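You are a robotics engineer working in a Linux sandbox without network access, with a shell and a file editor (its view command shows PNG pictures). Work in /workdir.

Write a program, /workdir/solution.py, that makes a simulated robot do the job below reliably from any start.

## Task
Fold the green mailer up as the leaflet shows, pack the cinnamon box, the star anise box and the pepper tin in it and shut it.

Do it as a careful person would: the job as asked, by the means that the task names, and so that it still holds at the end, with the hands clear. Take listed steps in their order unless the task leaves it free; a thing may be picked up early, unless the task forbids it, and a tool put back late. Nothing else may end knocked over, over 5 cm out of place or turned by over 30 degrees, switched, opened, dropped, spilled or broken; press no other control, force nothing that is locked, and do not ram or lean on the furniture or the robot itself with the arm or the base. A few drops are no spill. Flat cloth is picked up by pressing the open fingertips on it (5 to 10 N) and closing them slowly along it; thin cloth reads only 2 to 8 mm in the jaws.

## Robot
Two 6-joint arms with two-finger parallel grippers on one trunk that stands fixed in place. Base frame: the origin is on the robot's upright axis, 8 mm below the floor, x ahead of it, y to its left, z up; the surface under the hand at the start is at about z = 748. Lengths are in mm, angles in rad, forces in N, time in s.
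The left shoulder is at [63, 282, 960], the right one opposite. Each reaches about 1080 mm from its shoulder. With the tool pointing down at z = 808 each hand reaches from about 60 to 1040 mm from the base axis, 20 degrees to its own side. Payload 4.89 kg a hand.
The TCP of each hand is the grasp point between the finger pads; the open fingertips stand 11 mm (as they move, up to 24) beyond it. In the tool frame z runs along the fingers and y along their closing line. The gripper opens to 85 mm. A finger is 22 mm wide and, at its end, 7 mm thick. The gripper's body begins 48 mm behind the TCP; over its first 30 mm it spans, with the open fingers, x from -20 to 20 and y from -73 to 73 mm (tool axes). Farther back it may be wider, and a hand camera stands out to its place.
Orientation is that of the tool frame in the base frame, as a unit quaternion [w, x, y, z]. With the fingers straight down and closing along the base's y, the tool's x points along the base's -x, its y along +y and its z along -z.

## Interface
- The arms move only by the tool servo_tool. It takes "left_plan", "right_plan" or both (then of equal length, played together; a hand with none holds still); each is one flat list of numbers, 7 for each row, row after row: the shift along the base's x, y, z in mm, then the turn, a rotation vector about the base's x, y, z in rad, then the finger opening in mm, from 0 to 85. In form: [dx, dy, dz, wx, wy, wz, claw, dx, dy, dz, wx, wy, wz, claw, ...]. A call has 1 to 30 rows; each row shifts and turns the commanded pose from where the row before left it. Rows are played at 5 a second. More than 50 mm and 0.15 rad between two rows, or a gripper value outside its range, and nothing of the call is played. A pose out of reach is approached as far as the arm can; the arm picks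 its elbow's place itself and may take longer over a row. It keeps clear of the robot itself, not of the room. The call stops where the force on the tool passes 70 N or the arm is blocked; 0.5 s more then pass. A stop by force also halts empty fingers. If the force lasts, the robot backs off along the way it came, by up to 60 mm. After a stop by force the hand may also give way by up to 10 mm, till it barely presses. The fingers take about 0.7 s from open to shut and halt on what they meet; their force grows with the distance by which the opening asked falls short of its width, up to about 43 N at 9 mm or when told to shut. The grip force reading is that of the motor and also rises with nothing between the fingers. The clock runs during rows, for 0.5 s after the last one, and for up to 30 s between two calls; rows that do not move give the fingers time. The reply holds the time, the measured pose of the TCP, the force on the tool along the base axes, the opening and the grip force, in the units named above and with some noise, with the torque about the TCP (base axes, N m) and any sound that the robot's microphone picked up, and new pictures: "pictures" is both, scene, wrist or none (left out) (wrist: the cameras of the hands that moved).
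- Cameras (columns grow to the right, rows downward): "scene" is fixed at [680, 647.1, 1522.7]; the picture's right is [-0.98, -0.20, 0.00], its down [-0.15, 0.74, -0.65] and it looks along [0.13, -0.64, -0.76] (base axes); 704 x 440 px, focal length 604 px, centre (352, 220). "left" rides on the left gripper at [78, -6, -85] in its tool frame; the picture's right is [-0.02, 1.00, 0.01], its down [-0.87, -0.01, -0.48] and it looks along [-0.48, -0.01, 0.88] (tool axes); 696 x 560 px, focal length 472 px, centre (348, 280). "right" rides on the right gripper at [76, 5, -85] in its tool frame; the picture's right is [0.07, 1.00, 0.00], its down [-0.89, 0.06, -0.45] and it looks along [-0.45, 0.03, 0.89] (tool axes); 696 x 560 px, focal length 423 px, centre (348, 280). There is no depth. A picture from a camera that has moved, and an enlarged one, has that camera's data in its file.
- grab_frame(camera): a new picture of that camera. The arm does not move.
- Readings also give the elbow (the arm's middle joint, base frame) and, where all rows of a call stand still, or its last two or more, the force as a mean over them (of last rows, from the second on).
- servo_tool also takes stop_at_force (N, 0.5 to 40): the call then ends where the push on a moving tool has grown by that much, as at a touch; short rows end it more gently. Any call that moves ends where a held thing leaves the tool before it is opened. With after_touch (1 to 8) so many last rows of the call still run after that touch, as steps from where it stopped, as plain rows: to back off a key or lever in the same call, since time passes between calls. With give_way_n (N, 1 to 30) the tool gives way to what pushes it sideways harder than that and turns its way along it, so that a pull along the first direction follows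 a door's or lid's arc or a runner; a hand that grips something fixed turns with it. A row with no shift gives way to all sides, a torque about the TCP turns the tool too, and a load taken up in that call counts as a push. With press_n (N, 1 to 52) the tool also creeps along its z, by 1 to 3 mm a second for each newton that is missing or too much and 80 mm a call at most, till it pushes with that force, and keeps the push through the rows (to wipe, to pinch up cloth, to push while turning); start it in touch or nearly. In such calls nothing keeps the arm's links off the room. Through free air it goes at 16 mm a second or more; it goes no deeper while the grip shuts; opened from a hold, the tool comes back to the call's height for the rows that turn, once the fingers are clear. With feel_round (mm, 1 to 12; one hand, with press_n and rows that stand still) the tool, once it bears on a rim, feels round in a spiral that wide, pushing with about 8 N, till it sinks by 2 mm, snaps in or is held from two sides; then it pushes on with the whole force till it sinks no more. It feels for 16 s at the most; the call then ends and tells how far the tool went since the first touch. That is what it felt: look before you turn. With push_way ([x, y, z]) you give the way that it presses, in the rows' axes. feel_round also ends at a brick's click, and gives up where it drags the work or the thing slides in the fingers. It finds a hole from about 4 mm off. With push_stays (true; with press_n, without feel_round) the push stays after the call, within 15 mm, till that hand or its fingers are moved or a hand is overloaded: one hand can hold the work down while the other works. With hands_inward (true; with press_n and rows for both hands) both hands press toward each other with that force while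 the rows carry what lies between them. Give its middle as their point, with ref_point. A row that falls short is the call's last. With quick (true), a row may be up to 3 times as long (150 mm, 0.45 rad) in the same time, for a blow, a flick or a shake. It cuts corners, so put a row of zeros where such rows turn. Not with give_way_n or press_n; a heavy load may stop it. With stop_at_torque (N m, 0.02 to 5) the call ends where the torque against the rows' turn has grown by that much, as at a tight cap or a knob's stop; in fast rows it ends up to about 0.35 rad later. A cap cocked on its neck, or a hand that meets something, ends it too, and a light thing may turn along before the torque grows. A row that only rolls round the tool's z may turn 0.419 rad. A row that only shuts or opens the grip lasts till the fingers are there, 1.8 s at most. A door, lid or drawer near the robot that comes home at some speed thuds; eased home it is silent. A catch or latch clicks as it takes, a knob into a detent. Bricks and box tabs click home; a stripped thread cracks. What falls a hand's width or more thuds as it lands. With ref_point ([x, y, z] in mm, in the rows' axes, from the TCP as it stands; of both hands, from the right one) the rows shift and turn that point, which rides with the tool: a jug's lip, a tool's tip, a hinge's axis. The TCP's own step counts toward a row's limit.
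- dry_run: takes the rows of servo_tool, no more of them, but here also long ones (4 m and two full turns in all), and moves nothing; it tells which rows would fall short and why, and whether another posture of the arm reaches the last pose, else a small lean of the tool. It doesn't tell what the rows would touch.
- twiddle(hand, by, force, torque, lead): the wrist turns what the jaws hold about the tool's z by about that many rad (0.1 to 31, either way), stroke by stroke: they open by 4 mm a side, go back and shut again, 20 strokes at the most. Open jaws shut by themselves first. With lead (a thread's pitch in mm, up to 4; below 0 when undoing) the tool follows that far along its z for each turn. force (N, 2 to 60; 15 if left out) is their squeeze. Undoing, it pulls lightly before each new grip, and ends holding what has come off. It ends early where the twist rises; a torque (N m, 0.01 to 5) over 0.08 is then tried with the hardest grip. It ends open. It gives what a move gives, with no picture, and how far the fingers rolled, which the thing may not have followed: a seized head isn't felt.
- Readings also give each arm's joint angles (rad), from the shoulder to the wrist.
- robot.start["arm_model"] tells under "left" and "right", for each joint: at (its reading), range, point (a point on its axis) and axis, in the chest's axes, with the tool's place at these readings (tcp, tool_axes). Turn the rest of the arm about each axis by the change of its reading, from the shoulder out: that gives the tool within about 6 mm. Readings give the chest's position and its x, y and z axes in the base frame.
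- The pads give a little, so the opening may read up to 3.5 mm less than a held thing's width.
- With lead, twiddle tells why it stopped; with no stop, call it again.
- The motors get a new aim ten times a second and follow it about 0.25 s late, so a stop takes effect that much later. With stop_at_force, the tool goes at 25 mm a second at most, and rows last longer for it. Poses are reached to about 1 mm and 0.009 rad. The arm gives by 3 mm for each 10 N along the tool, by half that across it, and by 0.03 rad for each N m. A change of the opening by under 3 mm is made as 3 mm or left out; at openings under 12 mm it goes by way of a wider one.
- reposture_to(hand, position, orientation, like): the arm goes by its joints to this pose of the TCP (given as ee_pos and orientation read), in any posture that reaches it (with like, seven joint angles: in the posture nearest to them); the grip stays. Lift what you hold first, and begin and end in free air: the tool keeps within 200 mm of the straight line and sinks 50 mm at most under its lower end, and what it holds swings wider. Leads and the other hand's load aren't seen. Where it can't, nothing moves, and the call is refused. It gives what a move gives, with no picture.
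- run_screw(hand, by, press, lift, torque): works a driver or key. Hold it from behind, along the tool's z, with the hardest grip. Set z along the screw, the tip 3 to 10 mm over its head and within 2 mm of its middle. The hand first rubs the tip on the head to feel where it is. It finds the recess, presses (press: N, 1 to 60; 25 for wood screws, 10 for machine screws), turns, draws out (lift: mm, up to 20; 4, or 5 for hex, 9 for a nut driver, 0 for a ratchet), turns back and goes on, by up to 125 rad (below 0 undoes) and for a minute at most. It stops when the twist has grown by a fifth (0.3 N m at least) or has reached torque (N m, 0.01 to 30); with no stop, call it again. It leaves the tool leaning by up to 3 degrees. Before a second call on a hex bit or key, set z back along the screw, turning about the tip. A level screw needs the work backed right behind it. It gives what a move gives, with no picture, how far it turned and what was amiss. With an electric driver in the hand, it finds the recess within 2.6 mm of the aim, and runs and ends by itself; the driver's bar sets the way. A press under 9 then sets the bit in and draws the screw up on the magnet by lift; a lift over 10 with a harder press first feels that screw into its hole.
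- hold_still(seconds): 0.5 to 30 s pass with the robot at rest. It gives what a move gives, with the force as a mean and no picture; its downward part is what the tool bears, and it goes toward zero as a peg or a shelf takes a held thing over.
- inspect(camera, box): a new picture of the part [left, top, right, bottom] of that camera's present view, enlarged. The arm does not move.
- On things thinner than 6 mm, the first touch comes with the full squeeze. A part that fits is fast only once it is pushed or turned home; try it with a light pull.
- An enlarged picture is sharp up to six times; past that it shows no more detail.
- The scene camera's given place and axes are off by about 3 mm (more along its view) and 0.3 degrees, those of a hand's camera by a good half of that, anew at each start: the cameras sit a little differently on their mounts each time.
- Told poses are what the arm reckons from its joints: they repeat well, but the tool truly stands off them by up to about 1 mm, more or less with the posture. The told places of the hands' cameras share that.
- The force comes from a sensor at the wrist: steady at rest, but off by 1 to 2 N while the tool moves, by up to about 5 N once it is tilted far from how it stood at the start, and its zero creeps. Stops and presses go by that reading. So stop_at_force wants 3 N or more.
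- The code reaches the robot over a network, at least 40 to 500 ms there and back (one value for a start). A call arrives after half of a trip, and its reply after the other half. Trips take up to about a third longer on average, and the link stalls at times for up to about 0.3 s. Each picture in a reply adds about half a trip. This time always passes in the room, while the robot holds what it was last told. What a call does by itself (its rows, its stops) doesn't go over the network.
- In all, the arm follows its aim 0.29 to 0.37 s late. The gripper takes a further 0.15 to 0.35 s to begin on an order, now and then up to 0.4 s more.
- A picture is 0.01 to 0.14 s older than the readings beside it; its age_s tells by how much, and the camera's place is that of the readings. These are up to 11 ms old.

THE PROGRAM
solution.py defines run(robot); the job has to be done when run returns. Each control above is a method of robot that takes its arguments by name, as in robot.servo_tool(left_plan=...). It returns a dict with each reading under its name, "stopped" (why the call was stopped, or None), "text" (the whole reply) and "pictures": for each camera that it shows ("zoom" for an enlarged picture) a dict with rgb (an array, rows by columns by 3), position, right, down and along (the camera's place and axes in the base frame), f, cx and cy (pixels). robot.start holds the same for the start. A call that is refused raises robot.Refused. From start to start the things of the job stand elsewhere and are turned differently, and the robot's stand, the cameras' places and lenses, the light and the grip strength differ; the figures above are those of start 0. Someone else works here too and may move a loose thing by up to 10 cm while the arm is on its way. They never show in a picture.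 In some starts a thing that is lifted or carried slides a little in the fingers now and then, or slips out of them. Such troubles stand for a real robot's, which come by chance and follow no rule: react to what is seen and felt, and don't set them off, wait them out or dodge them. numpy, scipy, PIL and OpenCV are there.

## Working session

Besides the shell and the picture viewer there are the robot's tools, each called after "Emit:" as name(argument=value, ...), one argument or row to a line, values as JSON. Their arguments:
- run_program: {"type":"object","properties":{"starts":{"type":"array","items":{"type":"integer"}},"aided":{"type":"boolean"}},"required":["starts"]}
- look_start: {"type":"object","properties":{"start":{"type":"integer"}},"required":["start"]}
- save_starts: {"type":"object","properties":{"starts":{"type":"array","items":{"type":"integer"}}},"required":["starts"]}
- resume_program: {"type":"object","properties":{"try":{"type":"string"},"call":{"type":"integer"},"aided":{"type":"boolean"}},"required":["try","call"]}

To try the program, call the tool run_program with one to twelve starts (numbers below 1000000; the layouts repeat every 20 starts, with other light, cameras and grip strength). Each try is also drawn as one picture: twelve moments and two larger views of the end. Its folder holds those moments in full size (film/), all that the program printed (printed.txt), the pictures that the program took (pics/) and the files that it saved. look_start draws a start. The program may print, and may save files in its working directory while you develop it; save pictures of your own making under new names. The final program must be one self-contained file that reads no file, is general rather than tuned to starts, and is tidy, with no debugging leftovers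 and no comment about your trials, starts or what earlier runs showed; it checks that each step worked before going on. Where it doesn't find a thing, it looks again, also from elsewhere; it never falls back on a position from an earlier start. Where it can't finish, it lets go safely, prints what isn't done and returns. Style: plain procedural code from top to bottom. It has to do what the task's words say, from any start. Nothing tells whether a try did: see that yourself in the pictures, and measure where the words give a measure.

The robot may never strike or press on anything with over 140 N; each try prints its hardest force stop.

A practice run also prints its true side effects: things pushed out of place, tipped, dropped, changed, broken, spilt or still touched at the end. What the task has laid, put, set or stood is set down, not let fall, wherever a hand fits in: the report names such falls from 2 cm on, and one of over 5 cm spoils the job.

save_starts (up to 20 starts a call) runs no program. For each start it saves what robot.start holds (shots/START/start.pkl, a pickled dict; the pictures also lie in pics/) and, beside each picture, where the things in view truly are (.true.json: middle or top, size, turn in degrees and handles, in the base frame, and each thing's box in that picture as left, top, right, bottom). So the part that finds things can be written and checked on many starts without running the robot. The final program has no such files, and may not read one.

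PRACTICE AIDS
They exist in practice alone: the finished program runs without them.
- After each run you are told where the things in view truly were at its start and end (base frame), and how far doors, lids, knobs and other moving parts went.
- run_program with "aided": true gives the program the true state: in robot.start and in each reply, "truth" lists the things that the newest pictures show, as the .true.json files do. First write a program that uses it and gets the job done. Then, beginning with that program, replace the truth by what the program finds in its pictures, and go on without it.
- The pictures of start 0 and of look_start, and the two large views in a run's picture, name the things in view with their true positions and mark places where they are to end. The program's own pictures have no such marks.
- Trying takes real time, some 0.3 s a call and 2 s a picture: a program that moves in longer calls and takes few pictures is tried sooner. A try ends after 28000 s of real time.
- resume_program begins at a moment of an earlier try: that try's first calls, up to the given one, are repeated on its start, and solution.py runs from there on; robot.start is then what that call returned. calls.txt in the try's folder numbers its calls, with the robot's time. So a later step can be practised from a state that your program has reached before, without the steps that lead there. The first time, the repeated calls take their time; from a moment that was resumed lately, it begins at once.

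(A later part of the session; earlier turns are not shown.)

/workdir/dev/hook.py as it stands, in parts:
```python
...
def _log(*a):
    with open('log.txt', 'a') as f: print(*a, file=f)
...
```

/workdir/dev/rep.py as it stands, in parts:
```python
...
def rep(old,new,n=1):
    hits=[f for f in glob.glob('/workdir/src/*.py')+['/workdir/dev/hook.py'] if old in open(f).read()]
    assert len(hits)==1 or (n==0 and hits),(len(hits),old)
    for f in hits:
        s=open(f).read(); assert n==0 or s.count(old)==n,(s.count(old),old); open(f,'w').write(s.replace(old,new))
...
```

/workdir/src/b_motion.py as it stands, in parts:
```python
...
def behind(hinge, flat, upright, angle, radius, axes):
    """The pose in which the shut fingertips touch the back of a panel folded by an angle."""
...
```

```bash
cd /workdir && cat dev/build.py dev/hook.py dev/last.sh dev/lg.sh dev/rep.py; ls; ls runs | tail -20
```

```text
"""build.py [final] | [last=<title part>] [from=<run>.<start>:<title part>] [try=k] [tries=n] [add=file]"""
import sys,glob
A=dict(a.split('=') if '=' in a else (a,1) for a in sys.argv[1:])
src=''.join(open(f).read() for f in sorted(glob.glob('/workdir/src/*.py')))
if 'final' not in A:
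    res=None
    if 'from' in A:
        n,t=A['from'].split(':'); n,st=n.split('.'); d='/workdir/runs/%03d_start%s'%(int(n),st)
        res=[e for e in map(eval,open(d+'/states.txt')) if t in e[0]][int(A.get('try',0))]; print('resume',d.split('/')[-1],'call',res[2])
    if 'add' in A: src+=open(A['add']).read()
    src+=open('/workdir/dev/hook.py').read()+'_RESUME = %r\n_LAST = %r\n_TRIES = %s\n'%(res,A.get('last'),A.get('tries',9))
open('/workdir/solution.py','w').write(src); compile(src,'s','exec')


# ======== development add-on
import pickle as _pk, sys as _sys, traceback as _tb
np.set_printoptions(precision=1, suppress=True, linewidth=200)
def _log(*a):
    with open('log.txt', 'a') as f: print(*a, file=f)
_T = {}; _seen = {}; _n = [0]; _ab = lambda n: ''.join(w[0] for w in n.split()); _f = lambda v: ' '.join('%.0f' % x for x in v)
def _note(r):
    for t in r.get('truth', []):
        o = _T.get(t['name'])
        if o and 'now' not in t and 'inside' not in t['name'] and 'left_ee_pos' in r and t['name'] in LOOKS:
            s = min(SIDES.values(), key=lambda s: np.linalg.norm(np.subtract(r[s + '_ee_pos'], t['centre'])))
            d = np.subtract(t['centre'], r[s + '_ee_pos']) @ Rotation.from_quat(np.roll(r[s + '_orientation'], -1)).as_matrix()
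            if np.linalg.norm(np.subtract(t['centre'], o['centre'])) > 4:
                _log('  MOVED' if np.linalg.norm(d) > 110 else '. held', _n[0], t['name'][:4], _f(o['centre']), '>', _f(t['centre']), 'rel', _f(d), 'tilt', t['tilt'])
    _T.update({t['name'].replace('green mailer ', ''): t for t in r.get('truth', [])})
_call = call
def call(control, **k):
    r = _call(control, **k); _note(r); _n[0] += 1
    fr = _sys._getframe(1)
    while fr.f_code.co_name in ('move', 'rise', 'carry'): fr = fr.f_back
    now = {_ab(n): t['now'] for n, t in sorted(_T.items()) if 'now' in t}
    ch = {a: v for a, v in now.items() if abs(v - _seen.get(a, 0)) > 1.5}; _seen.update(ch); m = _T.get('green mailer')
    o = '. %d %s:%d t=%.0f ' % (_n[0], fr.f_code.co_name, fr.f_lineno - fr.f_code.co_firstlineno, r['time'])
    o += ' '.join('%s[%s] w%.1f F[%s]' % (SIDES[s][0].upper(), _f(fingertips(s)), measured(s)[2], _f(force(s))) for s in SIDES if f'{SIDES[s]}_plan' in k or np.linalg.norm(force(s)) > 8)
    o += ' ' + ' '.join('%s=%.0f' % kv for kv in ch.items())
    if m: o += ' box %s %.0f%s' % (_f(from_base(np.array(m['centre']), box)[:2]), wrap(m['yaw'] - box['yaw']), ' tilt %d' % m['tilt'] if m['tilt'] else '')
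    _log(o)
    odd = [l[:170] for l in r['text'].split('\n') if not re.match('time|left_|right_|chest|left joints|right joints|stop|hardest', l)]
    if odd: _log('  !', _n[0], fr.f_code.co_name, odd)
    if r['stopped']: _log('. !' if 'stop_at_force' in k or 'left the tool' in r['stopped'] else '  !', _n[0], fr.f_code.co_name, r['stopped'][:110])
    return r
def snapshots(sides):
    out = []
    for s in sides:
        r = link['robot'].grab_frame(camera=SIDES[s]); _note(r); _n[0] += 1; out += pictures_of(r)
        _pk.dump(dict(box=_plain(box), spices={n: _plain(v) for n, v in spices.items()}, T=_T, pose=measured(s), by=_sys._getframe(1).f_code.co_name), open('snap%03d.pkl' % _n[0], 'wb'))
    return out
_plain = lambda d: {k: v if isinstance(v, str) else float(v) for k, v in d.items() if k != 'faces'}
def _errs():
    m = _T.get('green mailer')
    if not m: return 'at %s ' % _f([box['x'], box['y'], box['yaw']])
    e = [*from_base(np.array(m['centre']), box)[:2], wrap(m['yaw'] - box['yaw'])]
    return ' err %s ' % _f(e) * int(np.abs(e).max() > 1.5) + ' '.join('%s %.0f/%.0f' % (_ab(n), box[n], _T[n]['now']) for n in HINGES if n in _T and abs(box[n] - _T[n]['now']) > 12)
_cur = {}
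def _wrap(title, step):
    def inner(attempt, *a):
        if attempt >= _TRIES: raise SystemExit
        open('states.txt', 'a').write(repr((title, attempt, _n[0], _plain(box), {n: _plain(v) for n, v in spices.items()}, _plain(site))) + '\n')
        _cur.update(n=_n[0], before=dict(_seen), name=step.__name__, a=a, attempt=attempt)
        try: step(attempt, *a)
        except Exception as e:
            _log('  EXC', repr(e)[:110], *['%s:%d' % (f.name, f.lineno) for f in _tb.extract_tb(e.__traceback__)][1:]); raise
    return inner
_look = look
def look(*d, **k):
    try: _look(*d, **k)
    finally:
        if _sys._getframe(1).f_code.co_name == 'achieve':
            a = _cur['a']; m = _T.get('green mailer')
            ch = ' '.join('%s=%.0f' % (k, v) for k, v in _seen.items() if abs(v - _cur['before'].get(k, 0)) > 4) if _T else ' '.join('%s~%.0f' % (_ab(k), box[k]) for k in d)
            o = '%s%s%s @%d ' % (_cur['name'], ''.join(' %s' % str(x)[:4] for x in a), ' AGAIN' * _cur['attempt'], _cur['n']) + ch + ' |' + _errs()
            if _cur['name'] == 'prepare':
                o += ' site %s abH %s' % (_f([site.get('x', 0), site.get('y', 0)]), np.array(sizes()))
                Hs = [np.linalg.norm(np.subtract(_T[n]['pivot'], m['centre'])) for n in ('left wall top', 'right wall top') if n in _T]
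                if m: o += ' off %s' % np.array([*np.array(sizes()) - [*np.array(m['size'][:2]) / 2, np.mean(Hs) - m['size'][0] / 2], box['z'] - m['foot_top_z'][0]])
            if _cur['name'] == 'pack' and a[0] in _T:
                t = _T[a[0]]; o += ' lies %s yaw %.0f tilt %d aim %s' % (_f(np.subtract(t['centre'], m['centre']) @ rot(Z, m['yaw'])), wrap(t['yaw'] - m['yaw'] - 90, 180) * (a[0] != TIN), t['tilt'], _f(berth(a[0])[:2]))
            _log(o)
_run = run; _steps = steps
def steps():
    S = _steps()
    if _RESUME: del S[:[e[0] for e in S].index(_RESUME[0])]
    if _LAST: del S[[_LAST in e[0] for e in S].index(True) + 1:]
    return [(t, g, _wrap(t, f), *a) for t, g, f, *a in S]
def run(robot):
    _note(robot.start)
    if _RESUME:
        title, _, _n[0], b, sp, st = _RESUME; box.update(b, faces=mailer_faces); site.update(st)
        spices.update({n: dict(v, faces=tin_faces if n == TIN else carton_faces) for n, v in sp.items()})
    try: _run(robot)
    except SystemExit: pass
    except Exception: _log('  CRASH', _tb.format_exc()[-600:])
    _log('end t=%.0f' % link['reply']['time'])
cd /workdir; for d in $(ls -d runs/*|tail -${1:-1}); do echo "== $d"; grep -v '^\. ' $d/log.txt | sed "s/^  ! \([0-9]*\) [a-z_]* \['heard: click'\]/click\1/; s/ *|$//; s/_front_wall/F/; s/_back_wall/B/; s/ yaw -\?0//; s/ tilt 0//" | cut -c1-170 | tr '\n' ';' | sed 's/;  /\n  /g'; echo; done
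# lg.sh run.start from to
d=/workdir/runs/$(printf %03d ${1%.*})_start${1#*.}; awk -v a=$2 -v b=$3 '$1=="." && $2+0>=a && $2+0<=b' $d/log.txt | sed 's/^\. //; s/ t=[0-9]*//; s/-0\b/0/g; s/\.0 F/ F/g; s/  */ /g' | cut -c1-${4:-150}
import glob
def rep(old,new,n=1):
    hits=[f for f in glob.glob('/workdir/src/*.py')+['/workdir/dev/hook.py'] if old in open(f).read()]
    assert len(hits)==1 or (n==0 and hits),(len(hits),old)
    for f in hits:
        s=open(f).read(); assert n==0 or s.count(old)==n,(s.count(old),old); open(f,'w').write(s.replace(old,new))
def redef(name,new):
    import re
    for f in glob.glob('/workdir/src/*.py'):
        s=open(f).read(); m=re.search(r'^def %s\(.*?(?=^\S|\Z)'%name,s,re.S|re.M)
        if m: open(f,'w').write(s[:m.start()]+(new.strip('\n')+'\n\n\n' if new else '')+s[m.end():]); return
    assert 0,name
dev
pics
runs
shots
solution.py
src
start0
039_start9
040_start9
042_start41
042_start45
042_start50
043_start1
043_start17
043_start5
043_start6
044_start6
045_start2
045_start21
045_start3
045_start37
046_start3
047_start11
047_start12
047_start57
047_start7
047_start8
```

```bash
cd /workdir && sh dev/last.sh 5; ls runs/047_start7 | grep -v snap | head -30; ls pics | head; ls start0 start0/pics
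```

```text
== runs/047_start11
prepare @0  | site 431 -20 abH [91.3 54.9 53.1] off [ 0.3  0.4 -0.4 -1.5];priseF @67 fw=29;creaseB @91 fw=46 bw=28;raise_lid @110 bw=44;make_room @121 fw=51;standB @136 bw=157 l=-16 lbe=-37 rbe=-34 |bw 84/157 l -4/-16 lbe -25/-37;standF @150 fw=85 bw=91;fold_ears 1 @163 bw=79 rbe=96 rfe=94;fold_ears -1 @181 lbe=96 lfe=94;prise_side -1 @198 liw=24;raise_side -1 @215 low=42;click255;roll_side -1 @233 fw=90 bw=91 lbe=89 lfe=89 low=90 liw=85 lwt=94;prise_side 1 @263 riw=25;raise_side 1 @280 row=42 | err -2 0 0 ;click315;roll_side 1 @298 rbe=90 row=90 rfe=90 riw=84 rwt=95;pack star @327  | lies 45 20 10 aim 44 20;pack pepp @347  | lies -45 26 10 aim -48 26;pack cinn @367  | lies -1 4 10 aim -2 4;fold_wing 1 @387 l=3 rlw=34 |l -16/3 rlw 70/34;fold_wing 1 AGAIN @401 rlw=95 |l -16/-1;fold_flap @415 tf=54;fold_wing -1 @432 llw=53;fold_wing -1 AGAIN @446 l=-4 llw=95;shut_lid @460 l=91 tf=89;end t=1126;
== runs/047_start12
prepare @0  | site 567 -20 abH [89.6 53.5 57.2] off [ 0.6 -0.  -0.9 -0.9];priseF @59 fw=29;creaseB @85 fw=46 bw=27;raise_lid @105 bw=45;make_room @117;standB @132 fw=14 bw=156 l=-17 lbe=-37 rbe=-34 |fw 51/14 bw 83/156 l -4/-17;standF @147 fw=85 bw=91;fold_ears 1 @161 bw=80 rbe=95 rfe=93;fold_ears -1 @178 bw=74 lbe=95 lfe=93;prise_side -1 @195 liw=24;raise_side -1 @213 low=43;click253;roll_side -1 @231 fw=90 bw=91 low=90 lbe=90 liw=84 lwt=95;prise_side 1 @261 riw=21;raise_side 1 @278 row=43;click317;roll_side 1 @296 rbe=89 row=90 riw=85 rwt=94;pack star @325  | lies 43 19 11 yaw 1 aim 43 19;pack pepp @345  | lies -45 22 12 aim -46 22;pack cinn @365  | lies 1 3 10 aim 1 4;fold_wing 1 @385 l=-2 rlw=92;fold_flap @399 liw=94 lwt=86 riw=93 rwt=86 tf=49;fold_wing -1 @416 llw=92;shut_lid @430 l=92 tf=88;end t=984;
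== runs/047_start57
prepare @0  | site 700 -20 abH [90.8 55.5 55.4] off [ 0.3  0.  -0.1 -0.8];priseF @60 fw=30;creaseB @93 fw=47 bw=27;raise_lid @113 bw=45;make_room @125;standB @140 bw=157 l=-35 lbe=-34 rbe=-32 |bw 87/157 l -7/-35;standF @156 fw=84 bw=92 l=-15;fold_ears 1 @170 bw=79 rbe=97 rfe=94;fold_ears -1 @188 bw=72 lbe=97 lfe=94;prise_side -1 @205 liw=22;raise_side -1 @223 low=40;click259;roll_side -1 @241 fw=90 bw=92 low=90 lbe=89 lfe=89 liw=85 lwt=94;prise_side 1 @271 riw=25;raise_side 1 @289 row=42;click325;roll_side 1 @307 rbe=89 row=88 rfe=89 riw=84 rwt=95;pack star @337  | lies 45 24 10 yaw -1 aim 45 23;pack pepp @357  | lies -45 27 11 aim -45 24;pack cinn @377  | lies 2 4 11 aim 3 4;fold_wing 1 @397 l=-1 rlw=93;fold_flap @411 tf=53;fold_wing -1 @428 llw=94;shut_lid @442 l=91 tf=89;end t=1150;
== runs/047_start7
prepare @0  | site 441 20 abH [80.7 55.7 57.5] off [ 0.2  0.2 -0.4 -1.5];priseF @47 fw=26;creaseB @72 fw=46 bw=16;raise_lid @91 bw=45;make_room @102;standB @106 bw=156 l=-14 lbe=-35 rbe=-32 |bw 86/156;standF @120 fw=86 bw=91 lfe=-6 rfe=-6;fold_ears 1 @133 bw=79 rbe=95 rfe=93;fold_ears -1 @150 bw=74 lbe=95 lfe=93;prise_side -1 @167 liw=25;raise_side -1 @184 low=42;click223;roll_side -1 @202 bw=91 low=90 lbe=89 liw=85 lwt=94;prise_side 1 @231 riw=24;raise_side 1 @249 row=42;click288;roll_side 1 @267 rbe=90 row=90 riw=85 rwt=94;pack star @296  | lies 40 24 11 yaw 2 aim 40 24;pack pepp @316  | lies -42 29 11 aim -43 27;pack cinn @336  | lies 1 5 11 aim 0 4;fold_wing 1 @386 l=-0 rlw=92
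  MOVED 402 star 482 -5 756 > 484 -19 756 rel -27 80 89;fold_flap @400 tf=52;fold_wing -1 @418 llw=93;shut_lid @432 l=90 tf=89;end t=949;
== runs/047_start8
prepare @0  | site 651 20 abH [84.9 56.1 52.9] off [ 0.4  0.1 -0.3 -0.6];priseF @34 fw=25;creaseB @66 fw=47 bw=27;raise_lid @86 bw=45;make_room @98;standB @113 bw=155 l=-33 lbe=-35 rbe=-32 |bw 86/155 l -8/-33;standF @128 fw=84 bw=91 l=-15 | err 0 -2 -0 ;fold_ears 1 @142 bw=79 rbe=97 rfe=95;fold_ears -1 @160 bw=68 lbe=97 lfe=94;prise_side -1 @177 liw=24;raise_side -1 @195 low=40;click234;roll_side -1 @213 fw=90 bw=92 low=89 lbe=90 lfe=90 liw=85 lwt=94;prise_side 1 @242 riw=23;raise_side 1 @260 row=43;click299;roll_side 1 @278 rbe=90 row=90 rfe=90 riw=88 rwt=91 | err 0 -2 0 ;pack star @307  | lies 43 25 10 aim 42 25;pack pepp @327  | err 1 -2 0  lies -41 26 10 aim -42 25;pack cinn @347  | err 0 -2 0  lies 1 5 10 aim 3 4;fold_wing 1 @367 l=-1 rlw=51 |rlw 67/51;fold_wing 1 AGAIN @382 rlw=97;fold_flap @396 tf=54;fold_wing -1 @413 llw=94;shut_lid @427 l=92 tf=88 | err -1 -2 -0 ;end t=1160;
calls.txt
film
film.png
log.txt
pics
printed.txt
solution.py
states.txt
start0:
pics

start0/pics:
000_left.json
000_left.png
000_right.json
000_right.png
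000_scene.json
000_scene.png
```

View /workdir/start0/pics/000_scene.png

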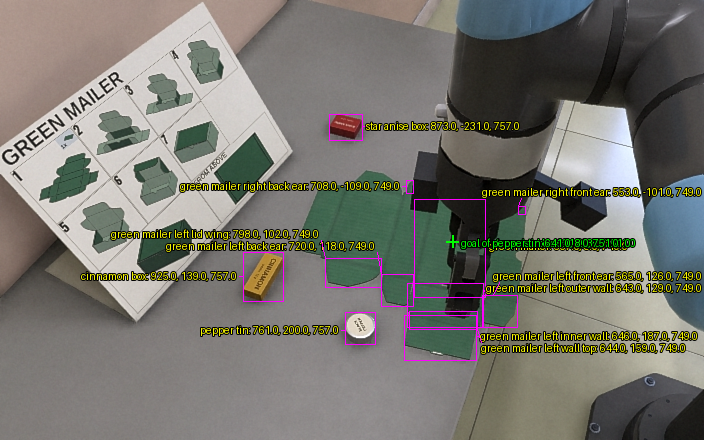

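View /workdir/dev/l.png

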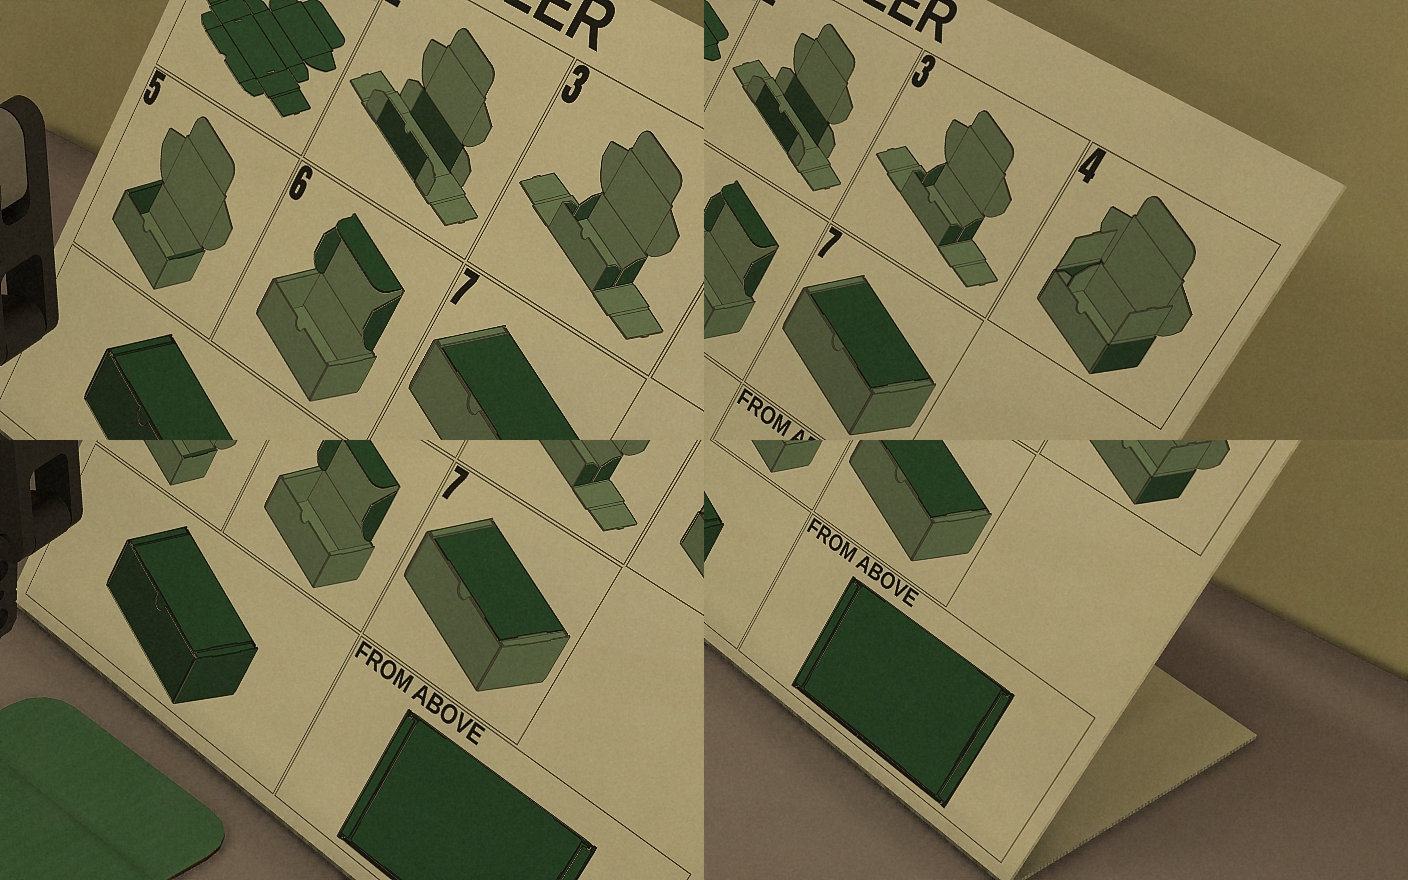

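```bash
cd /workdir; ls runs | tr '\n' ' '; ls runs/002*/pics | head -20; ls runs/*/pics | grep -i zoom | head; cat dev/rect.py; cat dev/mont.py; df -h . | tail -1
```

```text
002_start9 003_start4 004_start4 005_start4 006_start4 007_start4 008_start4 009_start4 010_start4 011_start4 012_start4 013_start14 013_start15 014_start14 015_start14 016_start15 016_start4 016_start9 017_start14 017_start4 018_start14 018_start4 019_start14 020_start14 021_start9 022_start9 023_start9 024_start9 025_start9 026_start9 027_start9 028_start9 029_start9 030_start9 031_start9 032_start9 033_start9 034_start9 035_start9 036_start9 037_start9 038_start9 039_start9 040_start9 042_start41 042_start45 042_start50 043_start1 043_start17 043_start5 043_start6 044_start6 045_start2 045_start21 045_start3 045_start37 046_start3 047_start11 047_start12 047_start57 047_start7 047_start8 000_left.json
000_left.png
000_right.json
000_right.png
000_scene.json
000_scene.png
001_zoom.json
001_zoom.png
002_zoom.json
002_zoom.png
003_zoom.json
003_zoom.png
004_zoom.json
004_zoom.png
001_zoom.json
001_zoom.png
002_zoom.json
002_zoom.png
003_zoom.json
003_zoom.png
004_zoom.json
004_zoom.png
002_zoom.json
002_zoom.png
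import json,numpy as np,cv2
from PIL import Image
def loadpic(f):
    p=json.load(open(f[:-4]+'.json')); p={k:(np.array(v) if isinstance(v,list) else v) for k,v in p.items()}
    p['rgb']=np.array(Image.open(f).convert('RGB')); return p
def proj(p,P):
    d=P-p['position']; z=d@p['along']; return p['cx']+p['f']*(d@p['right'])/z-0.5, p['cy']+p['f']*(d@p['down'])/z-0.5
def rect(ps,o,ex,ey,xr,yr,sc,grid=10):
    X,Y=np.meshgrid(np.arange(xr[0],xr[1],1/sc),np.arange(yr[1],yr[0],-1/sc))
    P=np.array(o)+X[...,None]*np.array(ex)+Y[...,None]*np.array(ey)
    out=np.zeros(X.shape+(3,),np.uint8)
    for p in ps:
        u,v=proj(p,P); h,w=p['rgb'].shape[:2]; ok=(u>=-.5)&(u<=w-.5)&(v>=-.5)&(v<=h-.5)
        out[ok]=cv2.remap(p['rgb'],u.astype('f4'),v.astype('f4'),cv2.INTER_CUBIC,borderMode=cv2.BORDER_REPLICATE)[ok]
    out=(255*(out/255.)**0.7).astype(np.uint8)
    if grid:
        g=out.copy()
        for x in range(int(np.ceil(xr[0]/grid))*grid,xr[1],grid):
            c=int(round((x-xr[0])*sc)); cv2.line(g,(c,0),(c,9999),(255,255,0) if x%50==0 else (255,255,255))
        for y in range(int(np.ceil(yr[0]/grid))*grid,yr[1],grid):
            c=int(round((yr[1]-y)*sc)); cv2.line(g,(0,c),(9999,c),(255,255,0) if y%50==0 else (255,255,255))
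        out=cv2.addWeighted(out,.75,g,.25,0)
        for x in range(int(np.ceil(xr[0]/50))*50,xr[1],50): cv2.putText(out,str(x),(int((x-xr[0])*sc),12),0,.45,(255,0,0))
        for y in range(int(np.ceil(yr[0]/50))*50,yr[1],50): cv2.putText(out,str(y),(0,int((yr[1]-y)*sc)),0,.45,(255,0,0))
    return out
import sys,glob
from PIL import Image, ImageDraw
def mont(fs,out,cols=3,sc=1.0):
    ims=[Image.open(f).convert('RGB') for f in fs]
    ims=[i.resize((int(i.width*sc),int(i.height*sc)),Image.LANCZOS) for i in ims]
    w=max(i.width for i in ims);h=max(i.height for i in ims)
    W=Image.new('RGB',(w*min(cols,len(ims)),h*((len(ims)+cols-1)//cols)))
    d=ImageDraw.Draw(W)
    for k,i in enumerate(ims):
        W.paste(i,((k%cols)*w,(k//cols)*h)); d.text(((k%cols)*w+3,(k//cols)*h+3),fs[k].split('/')[-1][:-4],fill=(255,255,0))
    W.save(out)
if __name__=='__main__':
    mont(sys.argv[3:],'/workdir/dev/v.png',int(sys.argv[1]),float(sys.argv[2]))
/dev/vda        252G  2.4G   79G   3% /
```

```bash
cd /workdir && for d in runs/04[3-7]*; do echo "$d $(grep -h 'stand_back_wall\|stand_front_wall' $d/log.txt | grep -v '^\. ' | cut -c1-110 | tr '\n' ';')"; done; diff <(sed -n '/^def stand_back_wall/,/^def stand_front/p' runs/045_start2/solution.py) <(sed -n '/^def stand_back_wall/,/^def stand_front/p' runs/047_start8/solution.py); grep 'stand_back_wall' runs/045_start2/log.txt runs/045_start37/log.txt  runs/045_start21/log.txt runs/047_start8/log.txt runs/047_start12/log.txt | grep ':\. ' | cut -c6-190
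```

```text
runs/043_start1 stand_back_wall @154 lbe=-36 bw=158 rbe=-36 |bw 98/158;stand_front_wall @169 fw=83 bw=96 |fw 118/83;
runs/043_start17 
runs/043_start5 stand_back_wall @137 bw=149 l=-9 lbe=-16 rbe=-16 |bw 85/149;stand_front_wall @151 fw=83 bw=88 |fw 118/83;
runs/043_start6 stand_back_wall @143 lbe=-28 rbe=-28 bw=155 |fw 70/50 bw 96/155;stand_front_wall @158 fw=85 bw=93 |fw 118/85;
runs/044_start6 
runs/045_start2 stand_back_wall @142 bw=151 lbe=-18 rbe=-18 |bw 91/151;stand_front_wall @158 fw=85 bw=90 |;
runs/045_start21 stand_back_wall @153 bw=148 lbe=-13 rbe=-13 |bw 89/148;stand_front_wall @168 fw=68 bw=88 |;stand_front_wall AGAIN @182 fw=84 |;
runs/045_start3 stand_back_wall @139 bw=151 lbe=-19 rbe=-19 |bw 91/151;stand_front_wall @154 fw=85 bw=90 |;
runs/045_start37 
runs/046_start3 
runs/047_start11 stand_back_wall @136 bw=157 l=-16 lbe=-37 rbe=-34 |bw 84/157 l -4/-16 lbe -25/-37;stand_front_wall @150 fw=85 bw=91 |;
runs/047_start12 stand_back_wall @132 fw=14 bw=156 l=-17 lbe=-37 rbe=-34 |fw 51/14 bw 83/156 l -4/-17;stand_front_wall @147 fw=85 bw=91 |;
runs/047_start57 stand_back_wall @140 bw=157 l=-35 lbe=-34 rbe=-32 |bw 87/157 l -7/-35;stand_front_wall @156 fw=84 bw=92 l=-15 |;
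runs/047_start7 stand_back_wall @106 bw=156 l=-14 lbe=-35 rbe=-32 |bw 86/156;stand_front_wall @120 fw=86 bw=91 lfe=-6 rfe=-6 |;
runs/047_start8 stand_back_wall @113 bw=155 l=-33 lbe=-35 rbe=-32 |bw 86/155 l -8/-33;stand_front_wall @128 fw=84 bw=91 l=-15 | err 0 -2 -0 ;
6c6
<         return [behind(np.array([30, b, 1.5]), Y, Z, angle, H - 10, tool(1, 25, 0, -90)) for angle in angles]
---
>         return [behind(np.array([-20, b, 1.5]), Y, Z, angle, H - 10, tool(1, 25, 0, -90)) for angle in angles]
045_start2/log.txt:. 149 stand_back_wall:8 t=318 R[113 170 55] w0.0 F[6 3 4] L[-176 3 9] w70.8 F[3 -5 44]  box 1 -0 -0 tilt 1
045_start2/log.txt:. 150 stand_back_wall:9 t=325 R[31 21 43] w0.0 F[1 9 8] L[-177 3 8] w70.8 F[3 -6 45] bw=140 lbe=-5 rbe=-5 box 1 -1 -0
045_start2/log.txt:. 151 stand_back_wall:9 t=327 R[30 16 38] w0.0 F[0 10 14] L[-177 3 8] w70.8 F[3 -6 44] bw=145 lbe=-17 rbe=-17 box 1 -2 -0
045_start2/log.txt:. 152 stand_back_wall:10 t=342 L[-177 3 8] w70.8 F[3 -6 44] bw=151 lbe=-38 rbe=-38 box 1 -2 -0
045_start2/log.txt:. 153 stand_back_wall:11 t=346 R[159 89 121] w0.0 F[-2 -0 1] L[-177 3 8] w70.8 F[3 -6 45] lbe=-18 rbe=-18 box 1 -2 -0
045_start21/log.txt:. 159 stand_back_wall:8 t=333 R[108 165 52] w0.0 F[9 4 4] L[-175 2 7] w76.3 F[7 -3 42]  box -0 0 -0 tilt 1
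045_start21/log.txt:. 160 stand_back_wall:9 t=340 R[32 24 38] w0.0 F[9 5 20] L[-180 2 4] w85.0 F[-4 -2 25] bw=142 lbe=-8 rbe=-8 box -7 0 -0
045_start21/log.txt:. 161 stand_back_wall:9 t=341 R[32 22 36] w0.0 F[9 2 17] L[-180 2 4] w85.0 F[-4 -2 25] bw=145 lbe=-16 rbe=-16 box -7 0 -0
045_start21/log.txt:. 162 stand_back_wall:10 t=356 R[30 20 33] w0.0 F[6 -1 12] L[-180 2 4] w85.0 F[-3 -2 25] bw=148 lbe=-28 rbe=-28 box -7 0 -0
045_start21/log.txt:. 163 stand_back_wall:11 t=361 R[155 89 114] w0.0 F[-0 0 0] L[-180 2 4] w85.0 F[-3 -2 26] lbe=-13 rbe=-13 box -7 0 -0
047_start8/log.txt:. 119 stand_back_wall:8 t=291 R[98 163 48] w0.0 F[9 4 2] L[-162 1 8] w69.7 F[3 -5 42]  box -1 -1 -0 tilt 1
047_start8/log.txt:. 120 stand_back_wall:9 t=298 R[-11 33 55] w0.0 F[31 1 32] L[-164 1 9] w70.0 F[-1 -2 40] bw=141 lbe=-17 lfe=13 low=14 l=-19 rbe=-6 row=-2 box -5 3 2 tilt 14
047_start8/log.txt:. 121 stand_back_wall:9 t=300 R[-11 26 47] w0.0 F[34 8 39] L[-166 1 8] w70.0 F[-7 -4 40] bw=149 lbe=-26 lfe=11 l=-26 rbe=-25 box -6 0 -0 tilt 12
047_start8/log.txt:. 122 stand_back_wall:10 t=316 R[-12 21 44] w0.0 F[33 -2 35] L[-166 0 8] w70.4 F[-7 -5 40] bw=155 lbe=-63 l=-33 rbe=-58 rlw=-0 box -6 0 -0 tilt 13
047_start8/log.txt:. 123 stand_back_wall:11 t=321 R[144 88 111] w0.0 F[2 2 -1] L[-166 1 8] w70.4 F[-6 -4 41] lbe=-35 lfe=1 low=-0 rbe=-32 row=1 box -5 3 1
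047_start12/log.txt:. 138 stand_back_wall:8 t=281 R[107 161 50] w0.0 F[6 3 4] L[-171 1 8] w73.2 F[6 -3 43]  box -0 0 -0
047_start12/log.txt:. 139 stand_back_wall:9 t=288 R[-11 32 61] w0.0 F[31 -12 35] L[-173 2 8] w74.1 F[-1 -1 39] bw=139 lbe=-19 lfe=14 low=16 l=-16 rbe=-4 row=-2 box -6 3 1 tilt 15
047_start12/log.txt:. 140 stand_back_wall:9 t=290 R[-11 15 47] w0.0 F[36 0 42] L[-176 3 7] w75.6 F[-9 -1 34] bw=148 lbe=-24 lfe=9 low=11 l=-26 rbe=-23 rlw=-7 box -10 -8 -3 tilt 11
047_start12/log.txt:. 141 stand_back_wall:10 t=305 R[-11 12 42] w0.0 F[33 -6 35] L[-176 3 7] w75.6 F[-9 -0 34] bw=156 fw=14 lbe=-66 l=-36 rbe=-61 box -11 -8 -3 tilt 12
047_start12/log.txt:. 142 stand_back_wall:11 t=309 R[155 84 115] w0.0 F[-0 -0 1] L[-176 4 7] w76.0 F[-9 -1 36] lbe=-37 lfe=1 low=0 rbe=-34 rlw=0 row=1 box -9 -6 -3
```

```bash
cd /workdir && sh dev/lg.sh 47.7 336 403 130; grep 'held\|! ' runs/047_start7/log.txt | awk '$3>=336' | cut -c1-150; cat runs/047_start7/printed.txt
```

```text
337 go_over:3 R[314 -79 291] w85 F[-1 0 0] box -1 -1 0
338 go_over:3 L[-310 12 159] w85 F[-1 0 0] box -1 -1 0
340 pick:16 L[-324 -24 37] w58.3 F[0 0 2] box -1 -1 0
342 pick:20 L[-325 -23 11] w58.3 F[0 0 1] box -1 -1 0
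343 pick:21 L[-324 -23 7] w31.2 F[-1 0 1] box -1 -1 0
344 pick:22 L[-324 -23 43] w28.4 F[0 0 1] box -1 -1 0
345 pick:25 L[-324 -24 47] w58.3 F[-1 0 0] box -1 -1 0
346 go_over:3 L[-311 14 160] w85 F[-1 -1 0] box -1 -1 0
348 pick:16 L[-325 -28 37] w58.3 F[-1 -1 1] box -1 -1 0
350 pick:20 L[-325 -28 12] w58.3 F[0 0 1] box -1 -1 0
351 pick:21 L[-324 -28 8] w28.4 F[0 0 1] box -1 -1 0
352 pick:25 L[-325 -28 12] w58.3 F[0 0 1] box -1 -1 0
353 go_over:3 L[-313 8 159] w85 F[-1 0 0] box -1 -1 0
355 go_over:3 L[-321 69 160] w85 F[-1 0 0] box -1 -1 0
357 pick:16 L[-333 42 38] w58.3 F[0 0 1] box -1 -1 0
359 pick:20 L[-333 43 12] w58.3 F[0 0 1] box -1 -1 0
360 pick:21 L[-333 43 8] w31.2 F[-1 0 2] box -1 -1 0
361 pick:22 L[-333 43 44] w31.2 F[-1 0 0] box -1 -1 0
362 pack:15 L[-332 27 44] w27.5 F[0 0 1] box -1 -1 0
363 look:2 R[314 -79 291] w85 F[0 0 0] L[-332 26 82] w27.5 F[-1 -1 1] box -1 -1 0
364 look:6 R[160 -72 268] w85 F[1 0 -1] L[-169 -51 267] w85 F[-1 0 0] box -1 -1 0
367 go_over:3 R[316 -77 288] w85 F[0 -1 -1] box -1 -1 0
368 go_over:3 L[-331 36 159] w85 F[-1 -1 0] box -1 -1 0
370 pick:16 L[-334 35 37] w58.3 F[0 0 1] box -1 -1 0
372 pick:20 L[-334 35 12] w58.3 F[-1 0 1] box -1 -1 0
373 pick:21 L[-334 35 7] w31.2 F[-1 0 1] box -1 -1 0
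374 pick:22 L[-334 35 43] w31.2 F[0 0 0] box -1 -1 0
375 pack:15 L[0 -21 78] w31.2 F[-1 -1 1] box -1 -1 0
376 pack:17 L[1 -21 33] w31.2 F[-1 0 1] box -1 -1 0
377 pack:18 L[1 -21 10] w31.2 F[-1 0 2] box -1 -1 0
378 pack:19 L[1 -21 11] w34.3 F[-1 -1 2] box -1 -1 0
379 pack:20 L[1 -21 11] w40.5 F[-1 -1 2] box -1 -1 0
380 pack:21 L[0 -27 81] w40.5 F[-1 0 1] box -1 -1 0
381 lies_in_berth:3 L[0 8 219] w85 F[-1 0 0] box -1 -1 0
383 look:2 R[316 -77 288] w85 F[0 0 -1] L[0 8 219] w85 F[-1 0 0] box -1 -1 0
384 look:6 R[159 -72 268] w85 F[0 1 -1] L[-170 -52 267] w85 F[0 0 0] box -1 -1 0
387 hold_front_wall:4 L[0 -58 32] w29.9 F[-1 0 0] box -1 -1 0
388 hold_front_wall:6 L[0 -56 32] w2.9 F[0 -1 0] box -1 -1 0
389 hold_front_wall:12 L[0 -56 32] w2.9 F[-1 -3 14] box -1 0 0
390 fold_wing:16 R[92 114 111] w53.2 F[1 2 -3] L[0 -56 32] w2.9 F[1 -2 14] box -1 0 0
391 fold_wing:17 R[44 43 111] w35.6 F[3 2 -2] L[0 -55 31] w3.3 F[0 -1 13] l=0 rlw=133 box -2 0 0
392 fold_wing:18 R[41 54 111] w6.8 F[4 3 -2] L[0 -55 31] w3.3 F[1 -1 13] rlw=172 box -2 0 0
393 fold_wing:19 R[144 51 111] w53.7 F[1 2 -2] L[0 -56 31] w2.9 F[-2 -3 13] rlw=92 box -2 0 0
394 let_go:1 L[0 -56 34] w2.9 F[0 -1 -1] box -2 -1 0 tilt 1
395 let_go:2 L[0 -56 34] w29.9 F[0 -1 0] box -2 -1 0
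396 let_go:3 L[-1 -86 70] w29.9 F[0 0 0] box -2 -1 0
397 look:2 R[144 51 111] w53.7 F[1 2 -2] L[0 -86 82] w29.9 F[0 0 0] box -2 -1 0
398 look:6 R[160 -71 268] w85 F[1 1 -1] L[-169 -51 267] w85 F[0 -1 0] box -2 -1 0
401 hold_front_wall:4 L[-25 -57 42] w50.4 F[0 0 0] box -1 1 -1
402 hold_front_wall:6 L[-25 -55 43] w2.9 F[0 0 1] box -1 0 0
403 hold_front_wall:11 L[-24 -56 44] w2.9 F[0 0 -1] box 0 -1 0
  ! 223 roll_side ['heard: click']
  ! 288 roll_side ['heard: click']
. held 343 cinn 435 341 753 > 429 345 753 rel -16 1 58 tilt 0
. ! 344 pick stopped in row 4 (left hand): the held thing left the tool; the commanded pose is now the measured one
. held 347 cinn 429 345 753 > 499 356 753 rel -81 38 53 tilt 0
. held 360 cinn 499 356 753 > 499 356 789 rel -23 1 23 tilt 0
. held 361 cinn 499 356 789 > 494 362 753 rel -29 -3 60 tilt 0
. ! 362 pack stopped in row 5 (left hand): the held thing left the tool; the commanded pose is now the measured one
. held 373 cinn 494 361 753 > 494 361 789 rel -25 1 22 tilt 0
. held 374 cinn 494 361 789 > 459 30 824 rel -25 0 23 tilt 0
. held 375 cinn 459 30 824 > 459 30 779 rel -24 0 22 tilt 0
. held 376 cinn 459 30 779 > 460 30 756 rel -25 0 23 tilt 0
. ! 377 pack stopped in row 13 (left hand): the force on the tool changed by as much as was asked; the commanded pose now l
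. held 402 cinn 459 31 756 > 464 19 756 rel 1 60 64 tilt 0
. held 402 pepp 479 76 756 > 488 63 756 rel 34 84 34 tilt 0
```

```bash
cd /workdir && python3 - <<'E'
import sys; sys.path.insert(0,'dev')
from rep import *
rep("behind(np.array([-20, b, 1.5]), Y, Z, angle, H - 10","behind(np.array([30, b, 1.5]), Y, Z, angle, H - 10")
rep("""    if r['stopped']: _log('. !' if 'stop_at_force' in k or 'left the tool' in r['stopped'] else '  !',""","""    if r['stopped']: _log('. !' if 'stop_at_force' in k or 'left the tool' in r['stopped'] and fr.f_code.co_name not in ('pick', 'pack', 'put_aside') else '  !',""")
E
python3 dev/build.py
```

```text
(no output)
```

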